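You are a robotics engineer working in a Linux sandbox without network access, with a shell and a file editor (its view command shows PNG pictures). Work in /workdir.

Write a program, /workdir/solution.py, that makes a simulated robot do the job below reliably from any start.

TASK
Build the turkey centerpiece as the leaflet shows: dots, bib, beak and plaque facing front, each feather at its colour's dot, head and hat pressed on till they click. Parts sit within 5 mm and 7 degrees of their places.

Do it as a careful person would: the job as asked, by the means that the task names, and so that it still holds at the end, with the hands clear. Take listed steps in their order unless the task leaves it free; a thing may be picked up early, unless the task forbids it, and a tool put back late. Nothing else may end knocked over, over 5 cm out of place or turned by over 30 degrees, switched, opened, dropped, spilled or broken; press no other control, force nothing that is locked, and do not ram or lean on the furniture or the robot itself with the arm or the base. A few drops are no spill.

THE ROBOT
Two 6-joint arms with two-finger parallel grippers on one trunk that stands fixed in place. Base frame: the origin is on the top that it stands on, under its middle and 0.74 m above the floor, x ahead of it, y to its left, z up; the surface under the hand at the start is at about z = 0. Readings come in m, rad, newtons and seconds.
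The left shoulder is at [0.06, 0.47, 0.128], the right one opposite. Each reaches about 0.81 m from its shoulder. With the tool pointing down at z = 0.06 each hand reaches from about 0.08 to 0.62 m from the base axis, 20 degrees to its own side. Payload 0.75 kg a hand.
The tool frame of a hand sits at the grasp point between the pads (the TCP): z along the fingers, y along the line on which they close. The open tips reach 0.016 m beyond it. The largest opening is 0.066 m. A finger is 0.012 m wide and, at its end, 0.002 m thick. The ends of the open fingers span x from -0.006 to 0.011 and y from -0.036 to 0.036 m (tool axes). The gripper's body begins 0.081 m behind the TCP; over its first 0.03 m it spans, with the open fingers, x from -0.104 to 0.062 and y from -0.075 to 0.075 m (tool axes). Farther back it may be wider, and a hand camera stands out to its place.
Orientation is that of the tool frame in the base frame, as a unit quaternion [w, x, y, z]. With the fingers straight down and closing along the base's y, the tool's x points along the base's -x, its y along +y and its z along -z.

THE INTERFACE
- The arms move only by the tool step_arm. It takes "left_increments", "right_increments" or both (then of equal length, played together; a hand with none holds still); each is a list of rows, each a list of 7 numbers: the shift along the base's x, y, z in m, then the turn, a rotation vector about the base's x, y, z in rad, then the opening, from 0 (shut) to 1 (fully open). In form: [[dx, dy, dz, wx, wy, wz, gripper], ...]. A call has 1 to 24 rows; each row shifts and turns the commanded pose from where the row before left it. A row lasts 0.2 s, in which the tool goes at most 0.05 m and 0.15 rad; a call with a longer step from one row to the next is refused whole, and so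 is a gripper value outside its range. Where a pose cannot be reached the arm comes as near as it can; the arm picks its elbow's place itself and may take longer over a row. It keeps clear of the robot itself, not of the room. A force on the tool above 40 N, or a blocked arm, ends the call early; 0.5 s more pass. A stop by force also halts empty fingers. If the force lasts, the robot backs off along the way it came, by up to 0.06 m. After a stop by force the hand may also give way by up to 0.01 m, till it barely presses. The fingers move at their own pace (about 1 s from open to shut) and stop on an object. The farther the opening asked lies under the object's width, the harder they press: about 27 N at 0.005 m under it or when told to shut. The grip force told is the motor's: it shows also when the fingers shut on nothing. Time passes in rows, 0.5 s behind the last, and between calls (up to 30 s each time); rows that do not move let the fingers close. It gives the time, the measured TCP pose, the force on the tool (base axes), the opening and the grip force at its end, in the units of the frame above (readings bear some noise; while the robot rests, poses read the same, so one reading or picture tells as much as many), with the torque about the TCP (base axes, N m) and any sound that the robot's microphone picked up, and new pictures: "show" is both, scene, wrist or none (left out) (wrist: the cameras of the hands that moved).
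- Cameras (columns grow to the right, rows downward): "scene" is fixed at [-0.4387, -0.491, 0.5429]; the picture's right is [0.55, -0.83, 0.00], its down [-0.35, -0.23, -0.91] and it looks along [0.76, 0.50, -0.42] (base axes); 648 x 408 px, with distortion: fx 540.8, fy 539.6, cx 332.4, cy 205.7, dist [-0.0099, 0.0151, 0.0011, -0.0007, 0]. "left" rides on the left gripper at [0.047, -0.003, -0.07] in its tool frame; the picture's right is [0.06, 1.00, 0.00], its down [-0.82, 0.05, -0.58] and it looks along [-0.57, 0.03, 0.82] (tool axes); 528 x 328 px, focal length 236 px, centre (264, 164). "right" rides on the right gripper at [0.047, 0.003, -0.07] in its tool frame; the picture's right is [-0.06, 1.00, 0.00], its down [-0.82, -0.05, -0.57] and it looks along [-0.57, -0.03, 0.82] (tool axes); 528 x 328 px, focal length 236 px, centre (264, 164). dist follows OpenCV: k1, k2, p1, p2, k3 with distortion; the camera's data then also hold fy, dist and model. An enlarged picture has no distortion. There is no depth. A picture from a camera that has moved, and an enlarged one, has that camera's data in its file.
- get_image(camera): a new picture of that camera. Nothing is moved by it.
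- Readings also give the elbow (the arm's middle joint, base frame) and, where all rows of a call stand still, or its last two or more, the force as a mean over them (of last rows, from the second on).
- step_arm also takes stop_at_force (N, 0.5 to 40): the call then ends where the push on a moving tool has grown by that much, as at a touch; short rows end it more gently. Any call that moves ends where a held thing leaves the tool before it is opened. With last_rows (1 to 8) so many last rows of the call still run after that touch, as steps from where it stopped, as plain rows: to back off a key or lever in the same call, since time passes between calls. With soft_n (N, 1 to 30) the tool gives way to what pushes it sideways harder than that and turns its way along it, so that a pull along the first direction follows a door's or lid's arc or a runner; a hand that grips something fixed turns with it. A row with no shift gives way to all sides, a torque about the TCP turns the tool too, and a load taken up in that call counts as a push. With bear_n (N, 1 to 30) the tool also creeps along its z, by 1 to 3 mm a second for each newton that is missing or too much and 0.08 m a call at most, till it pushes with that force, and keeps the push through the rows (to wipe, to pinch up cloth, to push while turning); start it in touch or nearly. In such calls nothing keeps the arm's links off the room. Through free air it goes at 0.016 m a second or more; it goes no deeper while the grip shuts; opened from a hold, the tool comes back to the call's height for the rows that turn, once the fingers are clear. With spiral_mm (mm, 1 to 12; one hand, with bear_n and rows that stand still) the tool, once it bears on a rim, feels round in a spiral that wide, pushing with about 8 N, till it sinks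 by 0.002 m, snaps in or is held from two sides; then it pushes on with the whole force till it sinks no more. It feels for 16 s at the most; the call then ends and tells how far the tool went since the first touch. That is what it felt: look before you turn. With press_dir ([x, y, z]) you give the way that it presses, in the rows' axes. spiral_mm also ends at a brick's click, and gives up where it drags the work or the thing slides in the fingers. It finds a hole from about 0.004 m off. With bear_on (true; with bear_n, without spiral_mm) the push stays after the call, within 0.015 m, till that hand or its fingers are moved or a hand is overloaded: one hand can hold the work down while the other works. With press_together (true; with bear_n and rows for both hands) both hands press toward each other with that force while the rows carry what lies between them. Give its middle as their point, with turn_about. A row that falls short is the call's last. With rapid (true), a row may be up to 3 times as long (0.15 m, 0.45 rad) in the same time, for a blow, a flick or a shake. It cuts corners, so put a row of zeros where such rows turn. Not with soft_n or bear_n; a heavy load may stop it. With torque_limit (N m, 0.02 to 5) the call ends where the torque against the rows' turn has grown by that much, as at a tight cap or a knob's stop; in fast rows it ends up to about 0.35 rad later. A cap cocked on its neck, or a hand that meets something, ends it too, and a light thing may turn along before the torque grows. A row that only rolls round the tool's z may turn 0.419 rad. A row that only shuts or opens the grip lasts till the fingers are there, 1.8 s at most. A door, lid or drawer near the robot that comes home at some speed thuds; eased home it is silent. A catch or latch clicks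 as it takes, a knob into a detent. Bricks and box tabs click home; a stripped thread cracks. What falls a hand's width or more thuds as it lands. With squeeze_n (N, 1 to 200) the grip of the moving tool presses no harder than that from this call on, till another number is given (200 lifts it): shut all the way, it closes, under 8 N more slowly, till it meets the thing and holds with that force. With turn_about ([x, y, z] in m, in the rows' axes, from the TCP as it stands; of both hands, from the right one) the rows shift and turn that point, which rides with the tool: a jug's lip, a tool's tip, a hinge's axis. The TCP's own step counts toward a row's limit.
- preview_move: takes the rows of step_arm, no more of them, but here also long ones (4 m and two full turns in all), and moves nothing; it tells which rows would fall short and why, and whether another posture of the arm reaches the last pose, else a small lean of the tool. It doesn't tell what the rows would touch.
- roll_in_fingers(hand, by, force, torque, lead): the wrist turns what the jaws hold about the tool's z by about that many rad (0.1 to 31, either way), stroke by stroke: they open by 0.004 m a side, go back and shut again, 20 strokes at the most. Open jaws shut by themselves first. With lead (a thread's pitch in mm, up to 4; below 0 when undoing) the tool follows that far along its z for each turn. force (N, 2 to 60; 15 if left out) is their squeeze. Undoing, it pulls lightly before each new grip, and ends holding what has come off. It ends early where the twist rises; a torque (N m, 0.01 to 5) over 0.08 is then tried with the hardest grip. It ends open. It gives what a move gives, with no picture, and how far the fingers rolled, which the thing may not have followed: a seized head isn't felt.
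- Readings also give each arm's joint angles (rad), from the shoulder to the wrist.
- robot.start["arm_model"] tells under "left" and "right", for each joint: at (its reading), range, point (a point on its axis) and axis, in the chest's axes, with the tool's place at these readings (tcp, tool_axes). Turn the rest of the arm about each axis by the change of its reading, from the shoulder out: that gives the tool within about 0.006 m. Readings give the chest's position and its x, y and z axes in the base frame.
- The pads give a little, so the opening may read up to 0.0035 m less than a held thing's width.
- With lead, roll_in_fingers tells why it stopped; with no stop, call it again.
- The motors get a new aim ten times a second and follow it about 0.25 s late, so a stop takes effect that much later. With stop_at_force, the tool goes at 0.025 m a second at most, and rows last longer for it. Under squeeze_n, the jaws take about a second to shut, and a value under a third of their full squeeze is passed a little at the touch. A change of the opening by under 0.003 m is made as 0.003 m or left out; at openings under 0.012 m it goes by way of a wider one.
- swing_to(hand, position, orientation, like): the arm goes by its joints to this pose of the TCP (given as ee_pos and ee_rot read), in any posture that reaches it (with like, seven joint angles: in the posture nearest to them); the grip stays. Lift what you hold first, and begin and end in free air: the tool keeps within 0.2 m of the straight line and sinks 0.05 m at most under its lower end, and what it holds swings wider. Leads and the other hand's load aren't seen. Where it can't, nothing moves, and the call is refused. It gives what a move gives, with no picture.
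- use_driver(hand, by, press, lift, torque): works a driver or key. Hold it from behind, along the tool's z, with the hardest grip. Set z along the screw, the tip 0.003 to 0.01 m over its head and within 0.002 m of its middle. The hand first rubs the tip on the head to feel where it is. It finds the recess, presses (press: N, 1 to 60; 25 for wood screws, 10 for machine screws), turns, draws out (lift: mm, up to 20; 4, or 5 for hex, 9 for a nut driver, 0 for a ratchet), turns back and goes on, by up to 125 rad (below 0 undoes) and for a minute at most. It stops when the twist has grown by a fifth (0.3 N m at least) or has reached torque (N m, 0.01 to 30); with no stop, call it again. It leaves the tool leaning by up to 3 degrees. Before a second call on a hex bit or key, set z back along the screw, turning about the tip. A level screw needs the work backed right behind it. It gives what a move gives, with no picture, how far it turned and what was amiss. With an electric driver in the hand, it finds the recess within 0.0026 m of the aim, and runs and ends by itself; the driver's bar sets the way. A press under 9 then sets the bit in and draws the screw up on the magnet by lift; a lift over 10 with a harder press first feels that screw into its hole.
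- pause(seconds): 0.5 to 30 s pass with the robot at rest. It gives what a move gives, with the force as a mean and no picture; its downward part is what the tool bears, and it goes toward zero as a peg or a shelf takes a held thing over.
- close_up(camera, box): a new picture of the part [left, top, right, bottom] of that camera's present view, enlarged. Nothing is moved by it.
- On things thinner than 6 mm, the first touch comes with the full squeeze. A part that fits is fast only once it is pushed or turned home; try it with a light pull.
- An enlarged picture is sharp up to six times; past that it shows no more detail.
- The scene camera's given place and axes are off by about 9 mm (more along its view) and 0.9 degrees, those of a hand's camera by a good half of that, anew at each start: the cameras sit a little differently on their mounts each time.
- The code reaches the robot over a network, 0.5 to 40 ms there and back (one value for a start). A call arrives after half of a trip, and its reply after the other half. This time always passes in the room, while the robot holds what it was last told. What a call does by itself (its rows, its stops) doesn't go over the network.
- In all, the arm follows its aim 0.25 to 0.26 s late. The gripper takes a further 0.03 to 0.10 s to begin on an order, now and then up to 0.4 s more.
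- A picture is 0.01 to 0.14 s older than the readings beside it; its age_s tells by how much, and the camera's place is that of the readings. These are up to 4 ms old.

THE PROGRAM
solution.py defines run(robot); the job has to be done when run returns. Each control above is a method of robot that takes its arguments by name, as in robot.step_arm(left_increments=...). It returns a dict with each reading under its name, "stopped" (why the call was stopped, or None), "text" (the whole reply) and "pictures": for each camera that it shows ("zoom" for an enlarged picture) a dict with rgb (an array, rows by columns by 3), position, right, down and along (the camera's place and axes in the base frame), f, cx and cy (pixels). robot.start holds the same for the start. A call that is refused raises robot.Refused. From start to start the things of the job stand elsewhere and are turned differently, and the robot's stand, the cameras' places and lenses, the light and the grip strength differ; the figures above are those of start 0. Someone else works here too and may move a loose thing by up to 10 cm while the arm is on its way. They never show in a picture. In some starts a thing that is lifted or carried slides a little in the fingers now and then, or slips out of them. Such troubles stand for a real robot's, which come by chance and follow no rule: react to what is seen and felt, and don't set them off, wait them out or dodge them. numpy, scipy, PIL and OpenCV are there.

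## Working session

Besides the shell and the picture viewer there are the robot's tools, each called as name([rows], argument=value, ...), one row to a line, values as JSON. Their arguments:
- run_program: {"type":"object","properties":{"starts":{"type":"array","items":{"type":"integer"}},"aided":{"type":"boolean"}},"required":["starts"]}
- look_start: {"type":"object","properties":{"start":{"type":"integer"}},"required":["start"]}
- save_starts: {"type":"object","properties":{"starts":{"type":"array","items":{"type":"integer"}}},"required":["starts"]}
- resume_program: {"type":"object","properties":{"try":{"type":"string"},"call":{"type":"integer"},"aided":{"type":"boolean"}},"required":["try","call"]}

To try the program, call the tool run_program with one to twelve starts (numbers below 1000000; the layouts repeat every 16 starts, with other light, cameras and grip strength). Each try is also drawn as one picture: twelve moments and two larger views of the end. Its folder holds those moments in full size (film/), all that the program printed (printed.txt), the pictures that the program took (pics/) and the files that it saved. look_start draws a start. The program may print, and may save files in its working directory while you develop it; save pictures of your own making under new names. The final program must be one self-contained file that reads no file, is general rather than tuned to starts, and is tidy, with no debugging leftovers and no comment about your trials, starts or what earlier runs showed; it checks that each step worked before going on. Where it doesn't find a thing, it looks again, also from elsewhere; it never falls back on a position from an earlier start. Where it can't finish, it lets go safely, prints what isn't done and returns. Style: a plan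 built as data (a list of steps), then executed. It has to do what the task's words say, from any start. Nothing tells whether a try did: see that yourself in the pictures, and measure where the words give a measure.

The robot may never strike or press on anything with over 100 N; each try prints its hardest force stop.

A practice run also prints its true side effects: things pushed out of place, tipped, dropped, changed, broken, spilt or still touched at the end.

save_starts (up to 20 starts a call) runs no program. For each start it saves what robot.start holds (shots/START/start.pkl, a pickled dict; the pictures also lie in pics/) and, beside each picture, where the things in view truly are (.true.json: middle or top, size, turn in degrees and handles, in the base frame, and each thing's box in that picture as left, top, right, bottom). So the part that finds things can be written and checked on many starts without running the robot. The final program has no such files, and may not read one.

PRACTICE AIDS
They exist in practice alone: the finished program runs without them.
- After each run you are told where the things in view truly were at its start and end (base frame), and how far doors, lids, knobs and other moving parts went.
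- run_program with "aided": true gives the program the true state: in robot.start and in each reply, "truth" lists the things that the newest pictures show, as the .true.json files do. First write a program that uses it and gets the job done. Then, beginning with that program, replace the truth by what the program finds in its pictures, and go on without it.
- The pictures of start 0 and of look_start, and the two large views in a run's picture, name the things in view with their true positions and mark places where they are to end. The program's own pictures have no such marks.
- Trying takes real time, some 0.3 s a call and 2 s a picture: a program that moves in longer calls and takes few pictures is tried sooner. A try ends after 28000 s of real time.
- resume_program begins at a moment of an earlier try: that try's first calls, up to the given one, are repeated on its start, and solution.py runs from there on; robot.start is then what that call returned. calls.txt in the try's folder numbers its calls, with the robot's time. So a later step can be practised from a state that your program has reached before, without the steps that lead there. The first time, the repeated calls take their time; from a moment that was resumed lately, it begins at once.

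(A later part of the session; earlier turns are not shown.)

```bash
cd /workdir && cat src/30_shapes.py src/40_vision.py
```

```text
# ---------------------------------------------------------------- the kit (each part's front is its -y)

COLOURS = ("purple", "red", "orange", "yellow", "green", "teal", "pink")
HOLDER_SLOTS = [(x * MM, -45 * MM) for x in (-93, -31, 31, 93)] + [(x * MM, 45 * MM) for x in (-62, 0, 62)]


def fan_spoke(colour):
    """The pose on the fan whose z runs from the hub out through that colour's slot."""
    return shift(z=16 * MM) @ turn(EY, (COLOURS.index(colour) - 3) * 20 * DEG)


def plinth_shape():
    """Only the rims of its top are gone by, as its foot is lost in its own shadow."""
    holes = [oblong(66.5, 10, 56, 32), oblong(20.5, 14.5, -2, 32), oblong(60.5, 6.5, -60, 32)]
    marks = [Mark(oblong(105, 82, 0, 32), "walnut", "either")] + [Mark(hole, "walnut", "walnut", True) for hole in holes]
    return Shape([Solid(box((-105, 105), (-82, 82), (0, 32)), "walnut", outlined=False)], marks)


def fan_shape(radius=66, hub=16, half=9.3, slot=(6.8, 4.5), dot=(54.4, 6.05)):
    angle = np.linspace(0, np.pi, 25)
    outline = np.r_[[[radius, 0]], np.c_[radius * np.cos(angle), hub + radius * np.sin(angle)], [[-radius, 0]]]
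    marks, tells = [], []
    for colour in COLOURS:
        spoke = fan_spoke(colour)
        face = spoke @ shift(0, -half * MM, dot[0] * MM) @ turn(EX, 90 * DEG)
        marks += [Mark(carry(spoke, oblong(*slot, 0, radius - 0.2)), "beech", "beech", True),
                  Mark(carry(face, ring(dot[1], 0, 16)), colour, "white")]
        tells.append((carry(face, ring(2.5, 0, 4)), -EY, colour))
    return Shape([Solid(slab(outline, half), "beech")], marks, slab_creases(outline, half, "beech"), tells)


def feather_shape(colour, side=((7.5, 24.5), (12.8, 54.5), (15.5, 85), (14.4, 100.6), (9.4, 113.1), (2.7, 119)),
                  half=3.7, quill=(5.45, 3.75), tip=(3.7, 3, 2)):
    outline = np.array([*side, *[(-x, z) for x, z in side[::-1]]])
    stem = np.r_[oblong(*tip[:2]), oblong(*quill, 0, tip[2]), oblong(*quill, 0, side[0][1])]
    return Shape([Solid(slab(outline, half), colour), Solid(stem, "peg")], [], slab_creases(outline, half, colour))


def peg(bottom, top):
    return Solid(lathe([(2.5, bottom), (2.5, top - 1), (1.5, top)], 12), "peg")


def body_shape(belly=((16, 12.5), (22.1, 18.8), (25.6, 35), (24.8, 47.5), (21, 55.4), (16.4, 64), (9.6, 73)),
               neck=(9.6, 83.8), wing=(25.4, 39.1, 4.35, 14.8, 19.4), bib=(-21.5, 37.3, 13.85, 4.8, 17.2)):
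    foot, creases = block(40, 28, 12.5, "foot")
    solids = [Solid(lathe(belly), "brown"), Solid(lathe([(neck[0], 70), neck]), "brown"), foot, peg(80, 91),
              Solid(ellipsoid((0, *bib[:2]), bib[2:]), "cream")]
    solids += [Solid(ellipsoid((sign * wing[0], 0, wing[1]), wing[2:]), "wing") for sign in (-1, 1)]
    tells = [(box((x,), (-25,), (bib[1] + z,)), unit(np.array([x, -20, z])), "cream")
             for x, z in ring(10, 0, 10)[:, :2] / MM]
    return Shape(solids, [Mark(ring(*neck), "brown", "brown")], creases, tells)


def head_shape(middle=16, radius=19, collar=(6, 35.7), top=42.5, beak=(5.2, 28.8, 16), eye=(24, 22.2, 4.2, 2)):
    cone = np.r_[ring(beak[0], 17, 12), ring(0.4, beak[1], 6)]
    angle = np.linspace(np.arccos(middle / radius), np.pi - 0.1, 16)
    ball = lathe(zip(radius * np.sin(angle), middle - radius * np.cos(angle)), 32)
    forward = shift(z=beak[2] * MM) @ turn(EX, 90 * DEG)
    solids = [Solid(ball, "face"), Solid(lathe([(collar[0], 30), collar]), "face"),
              peg(34, top), Solid(carry(forward, cone), "beak"),
              Solid(ellipsoid((3, -18, 8.5), (2.5, 2.5, 5), 12), "any", outlined=False)]
    marks = []
    for sign in (-1, 1):
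        socket = shift(z=middle * MM) @ turn(EZ, sign * eye[0] * DEG) @ turn(EX, (90 - eye[1]) * DEG)
        marks += [Mark(carry(socket, ring(eye[2], radius - 0.3, 12)), "white", "face"),
                  Mark(carry(socket, ring(eye[3], radius + 0.2, 12)), "black", "white")]
    tells = [(point[None], unit(point - carry(forward, 15 * MM * EZ)), "beak")
             for point in carry(forward, lathe([(3, 20), (1.9, 23), (0.7, 26)], 6))]
    return Shape(solids, marks, [], tells)


def hat_shape(brim=(21, 2.4), band=(13.8, 13.15, 9), crown=(11.75, 26.4)):
    solids = [Solid(lathe([(brim[0], 0), brim], 32), "black"),
              Solid(lathe([(band[0], brim[1]), band[1:]], 32), "gold"),
              Solid(lathe([band[1:], crown], 32), "black")]
    return Shape(solids)


def plaque_shape():
    solid, creases = block(120, 12, 36, "cream")
    letters = [(box(np.arange(x - 7, x + 7, 0.5), (-6,), (23,)), -EY, "ink") for x in range(-45, 46, 15)]
    return Shape([solid], [], creases, letters)


def holder_shape():
    solid, creases = block(236, 130, 26, "pine")
    return Shape([solid], [], creases)


def leaflet_shape(front=-96, top=(56, 265), back=97):
    board = np.r_[box((-210, 210), (front, front + 3), (0,)), box((-210, 210), (top[0], top[0] + 3), top[1:])]
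    stand = np.r_[box((-205, 205), (front + 10, back), (0,)), box((-205, 205), top[:1], (top[1] - 30,))]
    return Shape([Solid(board, "paper"), Solid(stand, "any", outlined=False)])


# ---------------------------------------------------------------- the robot's own parts

def finger_piece(*levels):
    """Part of the +y finger, from cross-sections (z, least x, most x, inner y, outer y)."""
    return np.vstack([box(level[1:3], level[3:], level[:1]) for level in levels])


TIP_END, TIP_ROOT = (16, -1.6, 8.2, -0.15, 1.4), (-12, -11.5, 14.1, 2.55, 12.7)
FINGER = Shape([Solid(finger_piece(TIP_END, TIP_ROOT), "finger"),
                Solid(finger_piece((-12, -11.7, 14.3, 2.3, 13), (-52, -29, 29, 3, 23), (-81, -22, 22, 3, 23)),
                      "finger", outlined=False)])
PALM = Shape(Solid(box(*span), "finger", outlined=False) for span in (
    ((-24, 24), (-76, 76), (-114, -81)), ((24, 64), (-10, 10), (-92, -66)),
    ((-106, -50), (-28, 28), (-146, -92)), ((-50, 28), (-28, 28), (-200, -114))))
FOREARM = Shape([Solid(lathe([(30, -35), (48, 0), (50, 320), (28, 350)], 10), "finger", outlined=False)])
UPPER_ARM = Shape([Solid(box((-70, 25), (-32, 32), (120, 330)), "finger", outlined=False)])
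ARM_BASE = Shape([Solid(lathe([(112, 0), (112, 12), (75, 80), (60, 165)], 12), "finger", outlined=False)])
POLE = Shape([Solid(lathe([(55, 0), (55, 50), (40, 110)], 12), "finger", outlined=False),
              Solid(np.r_[ring(32, 60, 8), ring(45, 700, 8) - 0.18 * EX], "finger", outlined=False)])


def finger_points(points, opening):
    """Points of one finger, placed on both fingers of a hand that stands so far open."""
    return [(points + EY * opening / 2) * [1, sign, 1] for sign in (1, -1)]


@lru_cache(maxsize=64)
def hand_shape(opening):
    fingers = [Solid(points, solid.paint, solid.outlined)
               for solid in FINGER.solids for points in finger_points(solid.points, opening)]
    return Shape(fingers + PALM.solids)


# ---------------------------------------------------------------- fitting shapes to pictures

class View:
    """One picture, with its camera's pose, the gains that make its colours neutral, and the arms as they stood."""

    def __init__(self, picture, camera, gains=1.0, arms=()):
        self.picture, self.camera, self.gains, self.arms = picture, camera, gains, list(arms)
        self.focal = picture["f"]
        self.centre = np.array([picture["cx"], picture["cy"]]) - 0.5
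        self.size = np.array(picture["rgb"].shape[1::-1])
        self.blurred = {}

    @cached_property
    def rgb(self):
        return self.picture["rgb"].astype(np.float32) * np.float32(self.gains) / 255

    def project(self, points):
        local = (points - self.camera[:3, 3]) @ self.camera[:3, :3]
        depth = np.maximum(local[..., 2:], 0.002)
        return local[..., :2] / depth * self.focal + self.centre, local[..., 2]

    def rays(self, pixels):
        local = np.c_[(pixels - self.centre) / self.focal, np.ones(len(pixels))]
        return unit(local) @ self.camera[:3, :3].T

    def table_points(self, pixels, height):
        rays = self.rays(pixels)
        return self.camera[:3, 3] + rays * (height - self.camera[2, 3]) / np.minimum(rays[:, 2:], -0.001)

    def shows(self, pixels, margin=2):
        return np.all((pixels >= margin) & (pixels <= self.size - 1 - margin), axis=-1)

    def colours(self, pixels, blur=0.6):
        """Colours at an array of pixel places (rows x columns x 2)."""
        blur = round(blur, 1)
        if blur not in self.blurred:
            self.blurred[blur] = cv2.GaussianBlur(self.rgb, (0, 0), blur)
        return cv2.remap(self.blurred[blur], pixels.astype(np.float32), None, cv2.INTER_LINEAR,
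                         borderMode=cv2.BORDER_REPLICATE)


def pixel_grid(view, step):
    return np.stack(np.meshgrid(*(np.arange(step / 2, size, step) for size in view.size)), -1)


def tone(rgb):
    """Brightness and two colour coordinates that shading leaves nearly unchanged."""
    red, green, blue = np.moveaxis(rgb, -1, 0)
    total = red + green + blue + 0.05
    return np.stack([np.log(total / 3), (red - green) / total, (green - blue) / total], -1)


def likeness(tones, paint):
    """How much each tone looks like the paint, from 0 to 1."""
    mean, weights = PAINTS[paint]
    miss = (tones - mean) @ weights
    return 1 / (1 + ((miss * miss).sum(-1) / 12) ** 2)


def trace(view, pixels, things):
    """Depth and solid that each pixel sees among things, a list of (shape, pose)."""
    rays = view.rays(pixels)
    depth, seen = np.full(len(rays), np.inf), np.full(len(rays), None)
    for shape, pose in things:
        eye, local = carry(inverse(pose), view.camera[:3, 3]), rays @ pose[:3, :3]
        for solid in shape.solids:
            here = solid.hit(eye, local)
            nearer = here < depth
            depth[nearer], seen[nearer] = here[nearer], solid
    return depth, seen


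def in_sight(view, points, things):
    """Which of the points the picture shows, with none of the things in front of them."""
    pixels, depth = view.project(points)
    distance = np.linalg.norm(points - view.camera[:3, 3], axis=1)
    return view.shows(pixels) & (depth > 0.01) & (trace(view, pixels, things)[0] > distance - 3 * MM)


def front_shown(view, shape, pose, others):
    """Above zero where the marks of the shape's front show as they should, below zero where they are missing."""
    patches, normals, paints = map(np.array, zip(*shape.tells))
    patches, middles = carry(pose, patches), carry(pose, patches.mean(1))
    facing = (unit(view.camera[:3, 3] - middles) * (normals @ pose[:3, :3].T)).sum(1) > 0.25
    shown = facing & in_sight(view, middles, [(shape, pose), *others])
    tones = tone(view.colours(view.project(patches)[0]))
    return np.mean(shown * [likeness(patch, paint).max() - 0.4 for patch, paint in zip(tones, paints)])


def edge_segments(view, shape, pose):
    """Stretches of edge that face the camera: (end, other end, solid, inner paint, outer paint, hole).
    Walking along one in the picture, its inner side lies to the right."""
    eye = carry(inverse(pose), view.camera[:3, 3])
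    found = []
    for solid in shape.solids:
        if solid.outlined:
            pixels, depth = view.project(carry(pose, solid.points))
            loop = cv2.convexHull(pixels.astype(np.float32), returnPoints=False).ravel()
            found += [(solid.points[a], solid.points[b], solid, solid.paint, None, False)
                      for a, b in zip(loop, np.roll(loop, -1)) if min(depth[a], depth[b]) > 0.01]
    for mark in shape.marks:
        if unit(eye - mark.points.mean(0)) @ mark.facing > 0.2:
            found += [(b, a, None, mark.inner, mark.outer, mark.hole)
                      for a, b in zip(mark.points, np.roll(mark.points, -1, 0))]
    for a, b, one, other, paint in shape.creases:
        towards = unit(eye - a)
        if min(towards @ one, towards @ other) > 0.15:
            found.append((a, b, None, paint, paint, False))
    return found


@dataclass
class Edges:
    """Visible edge points of a shape, with the paints expected on both sides of each."""
    points: np.ndarray
    pixels: np.ndarray
    normals: np.ndarray
    inner: np.ndarray
    outer: np.ndarray
    hole: np.ndarray
    share: float


def visible_edges(view, shape, pose, others, count=400):
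    segments = edge_segments(view, shape, pose)
    if not segments:
        return None
    start, end, solid, inner, outer, hole = (np.array(column) for column in zip(*segments))
    start, end = carry(pose, start), carry(pose, end)
    first, last = view.project(start)[0], view.project(end)[0]
    reach = np.cumsum(np.minimum(np.linalg.norm(last - first, axis=1), 1000))
    along = np.arange(0.5, reach[-1], np.clip(reach[-1] / count, 1.5, 6))
    which = np.searchsorted(reach, along)
    part = (reach[which] - along) / np.diff(reach, prepend=0)[which]
    points = end[which] + part[:, None] * (start - end)[which]
    pixels, depth = view.project(points)
    keep = view.shows(pixels) & (depth > 0.01)
    which, points, pixels = which[keep], points[keep], pixels[keep]
    normals = unit(last - first)[which] @ np.array([[0, -1], [1, 0]])
    things = [(shape, pose), *others]
    distance = np.linalg.norm(points - view.camera[:3, 3], axis=1)
    depth_in, seen_in = trace(view, pixels - 0.7 * normals, things)
    depth_out, seen_out = trace(view, pixels + 2.0 * normals, things)
    drawn = np.equal(solid[which], None)
    slack = 2 * MM + 10 * distance / view.focal
    keep = np.where(drawn, np.minimum(depth_in, depth_out) > distance - slack,
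                    (seen_in == solid[which]) & (depth_out > distance - 0.5 * MM))
    behind = np.array(["any" if seen is None else seen.paint for seen in seen_out], object)
    outer = np.where(drawn, outer[which], behind)
    if keep.sum() < 8:
        return None
    return Edges(points[keep], pixels[keep], normals[keep], inner[which][keep], outer[keep], hole[which][keep],
                 keep.sum() / len(along))


def edge_evidence(view, edges, across):
    """How much each place across each edge point (offsets in pixels) looks like that edge, 0 to 1."""
    step = across[1] - across[0]
    side = max(1, int(round(2.0 / step)))
    wide = np.r_[across[0] - step * np.arange(side, 0, -1), across, across[-1] + step * np.arange(1, side + 1)]
    places = edges.pixels[:, None] + wide[:, None] * edges.normals[:, None]
    tangent = edges.normals[:, None, ::-1] * [1, -1]
    rgb = sum(view.colours(places + k * tangent, max(0.6, 0.5 * step)) for k in (-1.2, 0, 1.2)) / 3
    change = np.gradient(np.log(rgb + 0.08), axis=1)[:, side:-side] / min(step, 1.0)
    strength = np.linalg.norm(change, axis=2)
    tones = tone(rgb)
    before, after = tones[:, :-2 * side], tones[:, 2 * side:]
    fits = np.zeros_like(strength)
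    for inner, outer in set(zip(edges.inner, edges.outer)):
        rows = (edges.inner == inner) & (edges.outer == outer)
        if outer == inner:
            beyond = 0.6 * likeness(after[rows], inner)
        elif outer == "either":
            beyond = 0.8
        elif outer == "any":
            beyond = 1 - 0.8 * likeness(after[rows], inner)
        else:
            beyond = 0.15 + 0.85 * likeness(after[rows], outer)
        fits[rows] = likeness(before[rows], inner) * beyond
    fits[edges.hole] *= np.where(change[edges.hole].sum(2) > 0, 1.4, 0.1)
    peak = cv2.dilate(strength, np.ones((1, 2 * side + 1), np.uint8))
    crest = (strength / (peak + 1e-6)) ** 4
    return fits * crest * peak ** 2 / (peak ** 2 + 0.035 ** 2) * view.shows(places[:, side:-side], 1)


def edge_motion(view, edges, pose):
    """How far each edge point moves across its edge, in pixels, per unit of a step of the pose."""
    axes = view.camera[:3, :3]
    local = (edges.points - view.camera[:3, 3]) @ axes
    outward = np.c_[edges.normals, -(edges.normals * local[:, :2]).sum(1) / local[:, 2]]
    slide = view.focal / local[:, 2:] * outward @ axes.T
    return np.c_[slide, np.cross(edges.points - pose[:3, 3], slide)]


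def best_guess(motion, evidence, across, cov, random):
    """Random search for the step that lays most edge points on evidence."""
    rows = np.arange(len(motion))[:: max(1, len(motion) // 200)]
    motion, evidence, step = motion[rows], evidence[rows].astype(np.float32), across[1] - across[0]
    root = np.linalg.cholesky(cov)
    seeds, width = np.zeros((1, 6)), 1.0
    for count, soft in ((4000, 2.0), (2000, 1.4), (1500, 1.0), (1000, 0.7)):
        trials = np.r_[seeds, seeds[random.integers(len(seeds), size=count)] + width * random.normal(size=(count, 6))]
        smooth = cv2.GaussianBlur(evidence, (0, 1), soft) * soft
        smooth[:, [0, -1]] = 0
        index = np.clip(np.rint((trials @ root.T @ motion.T - across[0]) / step), 0, len(across) - 1).astype(int)
        score = smooth[np.arange(len(rows)), index].mean(1) * (1 - 0.006 * (trials ** 2).sum(1))
        seeds, width = trials[np.argsort(-score)[:25]], width * 0.4
    return root @ seeds[0]


@dataclass
class Fit:
    """cov takes in what was known before; noise is the covariance of what the picture alone tells.
    support is the share of the visible edge that the picture bears out."""
    pose: np.ndarray
    cov: np.ndarray
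    noise: np.ndarray
    support: float = 0.0


def fit(view, shape, pose, cov, others=(), rounds=4):
    """The pose near the expected one at which the shape's edges lie on those in the picture."""
    expected, prior, reach = pose, np.linalg.inv(cov), None
    for stage in range(rounds):
        edges = visible_edges(view, shape, pose, others)
        if edges is None:
            return Fit(expected, cov, 100 * cov)
        motion = edge_motion(view, edges, pose)
        scale = view.focal / np.linalg.norm(edges.points - view.camera[:3, 3], axis=1).mean()
        noise = np.hypot(0.6, 0.15 * MM * scale)
        if reach is None:
            reach = min(3 * np.sqrt(((motion @ cov) * motion).sum(1)).mean(), 90)
        reach = max(reach, 4 * noise, 4)
        across = np.linspace(-reach, reach, 61 if reach > 15 else 41)
        evidence = edge_evidence(view, edges, across)
        step = np.zeros(6)
        if stage == 0 and reach > 5 * noise:
            step = best_guess(motion, evidence, across, cov, np.random.default_rng(0))
        drift = offset(expected, pose)
        for width in np.maximum(np.array([0.2, 0.14, 0.1, 0.07, 0.05, 0.05]) * reach, 1.5 * noise):
            near = evidence * np.exp(-0.5 * ((across - (motion @ step)[:, None]) / width) ** 2)
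            target = (near ** 2 * across).sum(1) / ((near ** 2).sum(1) + 1e-9)
            weight = near.max(1) * min(1.0, 80 / len(motion)) / max(noise, 0.5 * width) ** 2
            told = (motion.T * weight) @ motion
            step = np.linalg.solve(prior + told, (motion.T * weight) @ target - prior @ drift)
        pose, reach = nudge(pose, step), 0.35 * reach
    support = float(np.minimum(near.max(1) / 0.4, 1).mean())
    told *= min(1.0, 2 * edges.share ** 1.5 * support ** 3)
    return Fit(pose, np.linalg.inv(prior + told), np.linalg.inv(prior / 100 + told), support)


def face_front(view, shape, pose, others, count):
    """The pose in that of so many turns which the picture bears out best, and whether it leaves no doubt."""
    angles = np.arange(count) * 2 * np.pi / count
    poses = [pose @ turn(EZ, angle) for angle in angles]
    if shape.tells:
        merits = np.array([front_shown(view, shape, turned, others) for turned in poses])
    else:
        holes = Shape(shape.solids, [mark for mark in shape.marks if mark.hole])
        merits = np.array([fit(view, holes, turned, spread(0.4 * MM, 0.2 * DEG), others).support for turned in poses])
    best = merits.argmax()
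    rival = merits[np.cos(angles - angles[best]) < 0.5].max(initial=0 if count > 2 else -1)
    return poses[best], merits[best] > rival + 0.08
```

```bash
cd /workdir && cat src/10_geometry.py src/20_solids.py; cat dev/sub.py
```

```text
import itertools
from contextlib import suppress
from dataclasses import dataclass, field, replace
from functools import cached_property, lru_cache

import cv2
import numpy as np
from scipy.optimize import least_squares, linear_sum_assignment
from scipy.spatial import ConvexHull
from scipy.spatial.distance import cdist
from scipy.spatial.transform import Rotation

MM = 0.001
DEG = np.pi / 180
EX, EY, EZ = np.eye(3)


# ---------------------------------------------------------------- poses (4 x 4 matrices)

def unit(v):
    return v / np.maximum(np.linalg.norm(v, axis=-1, keepdims=True), 1e-12)


def shift(x=0.0, y=0.0, z=0.0):
    pose = np.eye(4)
    pose[:3, 3] = x, y, z
    return pose


def turn(axis, angle):
    pose = np.eye(4)
    pose[:3, :3] = cv2.Rodrigues(np.asarray(axis, float) * angle)[0]
    return pose


def frame(rotation, origin):
    pose = shift(*origin)
    pose[:3, :3] = rotation
    return pose


def inverse(pose):
    return frame(pose[:3, :3].T, -pose[:3, :3].T @ pose[:3, 3])


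def carry(pose, points):
    return np.asarray(points) @ pose[:3, :3].T + pose[:3, 3]


def nudge(pose, step):
    """The pose shifted by step[:3] and turned about its own origin by step[3:], in outer axes."""
    return frame(cv2.Rodrigues(np.array(step[3:], float))[0] @ pose[:3, :3], pose[:3, 3] + step[:3])


def offset(pose, other):
    """The step that nudges pose into other."""
    spin = Rotation.from_matrix(other[:3, :3] @ pose[:3, :3].T).as_rotvec()
    return np.r_[other[:3, 3] - pose[:3, 3], spin]


def apart(pose, other):
    """Distance and angle between two poses."""
    step = offset(pose, other)
    return np.linalg.norm(step[:3]), np.linalg.norm(step[3:])


def between(pose, other, spacing=2 * MM):
    """Evenly spaced poses from just after pose up to other."""
    step = offset(pose, other)
    count = int(max(np.linalg.norm(step[:3]), 0.15 * np.linalg.norm(step[3:])) / spacing) + 1
    return [nudge(pose, step * k / count) for k in range(1, count + 1)]


def pointing(along, across, origin):
    """The pose whose z runs along one direction and whose y lies nearest to another."""
    z = unit(np.asarray(along, float))
    x = unit(np.cross(across, z))
    return frame(np.c_[x, np.cross(z, x), z], origin)


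def bearing(azimuth, elevation):
    return np.array([np.cos(azimuth) * np.cos(elevation), np.sin(azimuth) * np.cos(elevation), np.sin(elevation)])


def heading(pose):
    return np.arctan2(pose[1, 0], pose[0, 0])


def level(pose):
    """The pose stood upright on the table."""
    return shift(*pose[:2, 3]) @ turn(EZ, heading(pose))


def spread(place, angle, axes=np.eye(3)):
    """Covariance of a step, from standard deviations along and about the given axes."""
    both = np.kron(np.eye(2), axes)
    sigma = np.r_[np.broadcast_to(place, 3), np.broadcast_to(angle, 3)]
    return both @ np.diag(sigma ** 2) @ both.T


def lever(arm):
    """Maps a step about one point to the same step about a point that lies arm away from it."""
    matrix = np.eye(6)
    matrix[:3, 3:] = np.cross(np.eye(3), arm).T
    return matrix


# ---------------------------------------------------------------- shapes made of convex solids

class Solid:
    """A convex piece of one paint."""

    def __init__(self, points, paint, outlined=True):
        self.points, self.paint, self.outlined = np.asarray(points, float), paint, outlined
        self.planes = np.unique(ConvexHull(self.points).equations.round(7), axis=0)
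        self.centre = (self.points.max(0) + self.points.min(0)) / 2
        self.radius = np.linalg.norm(self.points - self.centre, axis=1).max()

    def hit(self, eye, rays):
        """Distance along each unit ray at which it enters the solid; infinite where it misses."""
        depth = np.full(len(rays), np.inf)
        to_centre = self.centre - eye
        near = np.nonzero(to_centre @ to_centre - (rays @ to_centre) ** 2 < self.radius ** 2)[0]
        if len(near):
            slope = rays[near] @ self.planes[:, :3].T
            cut = -(self.planes[:, :3] @ eye + self.planes[:, 3]) / np.where(slope == 0, 1e-12, slope)
            enter = np.where(slope < 0, cut, -np.inf).max(1)
            leave = np.where(slope >= 0, cut, np.inf).min(1)
            depth[near] = np.where((enter < leave) & (enter > 0), enter, np.inf)
        return depth

    def skin(self, spacing):
        """Points all over the surface, about so far apart."""
        found = [self.points]
        for corners in self.points[ConvexHull(self.points).simplices]:
            count = int(1.5 * cdist(corners, corners).max() / spacing) + 1
            shares = [(a, b, count - a - b) for a in range(count + 1) for b in range(count + 1 - a)]
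            found.append(np.array(shares) @ corners / count)
        found = np.vstack(found)
        return found[np.unique(np.floor(found / spacing), axis=0, return_index=True)[1]]


@dataclass
class Mark:
    """A closed line on a surface (a hole's rim, a painted patch), anticlockwise seen from outside."""
    points: np.ndarray
    inner: str
    outer: str
    hole: bool = False
    facing: np.ndarray = field(init=False)

    def __post_init__(self):
        self.facing = unit(np.cross(self.points, np.roll(self.points, -1, 0)).sum(0))


class Shape:
    def __init__(self, solids, marks=(), creases=(), tells=()):
        """creases: sharp edges as (end, other end, one face's normal, the other's, paint).
        tells: small patches that only the front bears, as (points, normal, paint)."""
        self.solids, self.marks, self.creases, self.tells = list(solids), list(marks), list(creases), list(tells)
        self.points = np.vstack([solid.points for solid in self.solids])
        self.centre = (self.points.max(0) + self.points.min(0)) / 2
        self.radius = np.linalg.norm(self.points - self.centre, axis=1).max()

    @cached_property
    def skin(self):
        return np.vstack([solid.skin(np.clip(solid.radius / 4, 5 * MM, 18 * MM)) for solid in self.solids])

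    @cached_property
    def probes(self):
        """Points spread evenly just under the surface that shows."""
        skin = np.vstack([solid.skin(self.radius / 20) for solid in self.solids if solid.paint != "any"])
        return np.random.default_rng(0).permutation(0.92 * skin + 0.08 * skin.mean(0))[:150]


FAR_SIDE, SUPPLY_HEIGHT = 0.65, 0.15


class Obstacles:
    """The table top, the supplies along its far side and some placed shapes,
    ready for asking how near points come to them."""

    def __init__(self, things):
        placed = [(solid, pose) for shape, pose in things for solid in shape.solids]
        self.centres = np.array([carry(pose, solid.centre) for solid, pose in placed])
        self.radii = np.array([solid.radius for solid, _ in placed])
        self.planes = [solid.planes @ inverse(pose) for solid, pose in placed]

    def gap(self, points, enough=40 * MM):
        least = min(enough, points[:, 2].min(), np.maximum(FAR_SIDE - points[:, 0], points[:, 2] - SUPPLY_HEIGHT).min())
        outside = cdist(self.centres, points) - self.radii[:, None]
        for index in np.nonzero(outside.min(1) < least)[0]:
            near, planes = points[outside[index] < least], self.planes[index]
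            if len(near):
                least = min(least, (near @ planes[:, :3].T + planes[:, 3]).max(1).min())
        return least


# The builders below take millimetres and give points in metres.

def box(x, y, z):
    return np.array(list(itertools.product(x, y, z))) * MM


def oblong(half_x, half_y, y=0.0, z=0.0):
    return np.array([[-half_x, y - half_y, z], [half_x, y - half_y, z],
                     [half_x, y + half_y, z], [-half_x, y + half_y, z]]) * MM


def ring(radius, z=0.0, count=24):
    angle = np.arange(count) * 2 * np.pi / count
    return np.c_[radius * np.cos(angle), radius * np.sin(angle), np.full(count, z)] * MM


def lathe(profile, count=24):
    return np.vstack([ring(radius, z, count) for radius, z in profile])


def ellipsoid(centre, radii, count=20):
    angle = np.linspace(0.06, np.pi - 0.06, count // 2 + 2)
    return lathe(zip(np.sin(angle), np.cos(angle)), count) * radii + np.array(centre) * MM


def slab(outline, half):
    """An outline in the x-z plane, made thick along y."""
    return np.array([[x, y, z] for y in (-half, half) for x, z in outline]) * MM


def slab_creases(outline, half, paint):
    """The rims of both faces of a slab whose outline runs anticlockwise in x, z."""
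    found = []
    for (x0, z0), (x1, z1) in zip(outline, np.roll(outline, -1, 0)):
        side = unit(np.array([z1 - z0, 0, x0 - x1]))
        for sign in (-1, 1):
            ends = np.array([[x0, sign * half, z0], [x1, sign * half, z1]]) * MM
            found.append((*ends, side, sign * EY, paint))
    return found


def block(length, width, height, paint):
    """The solid and the creases of a block that stands on the origin."""
    outline = np.array([[length / 2, 0], [length / 2, height], [-length / 2, height], [-length / 2, 0]])
    across = [(np.array([x, -width / 2, z]) * MM, np.array([x, width / 2, z]) * MM,
               np.sign(x) * EX, EZ if z else -EZ, paint) for x, z in outline]
    return Solid(slab(outline, width / 2), paint), slab_creases(outline, width / 2, paint) + across
def sub(p,*pairs):
    s=open(p).read()
    for a,b in zip(pairs[::2],pairs[1::2]):
        assert a in s,(p,a);s=s.replace(a,b,1)
    open(p,'w').write(s)
```

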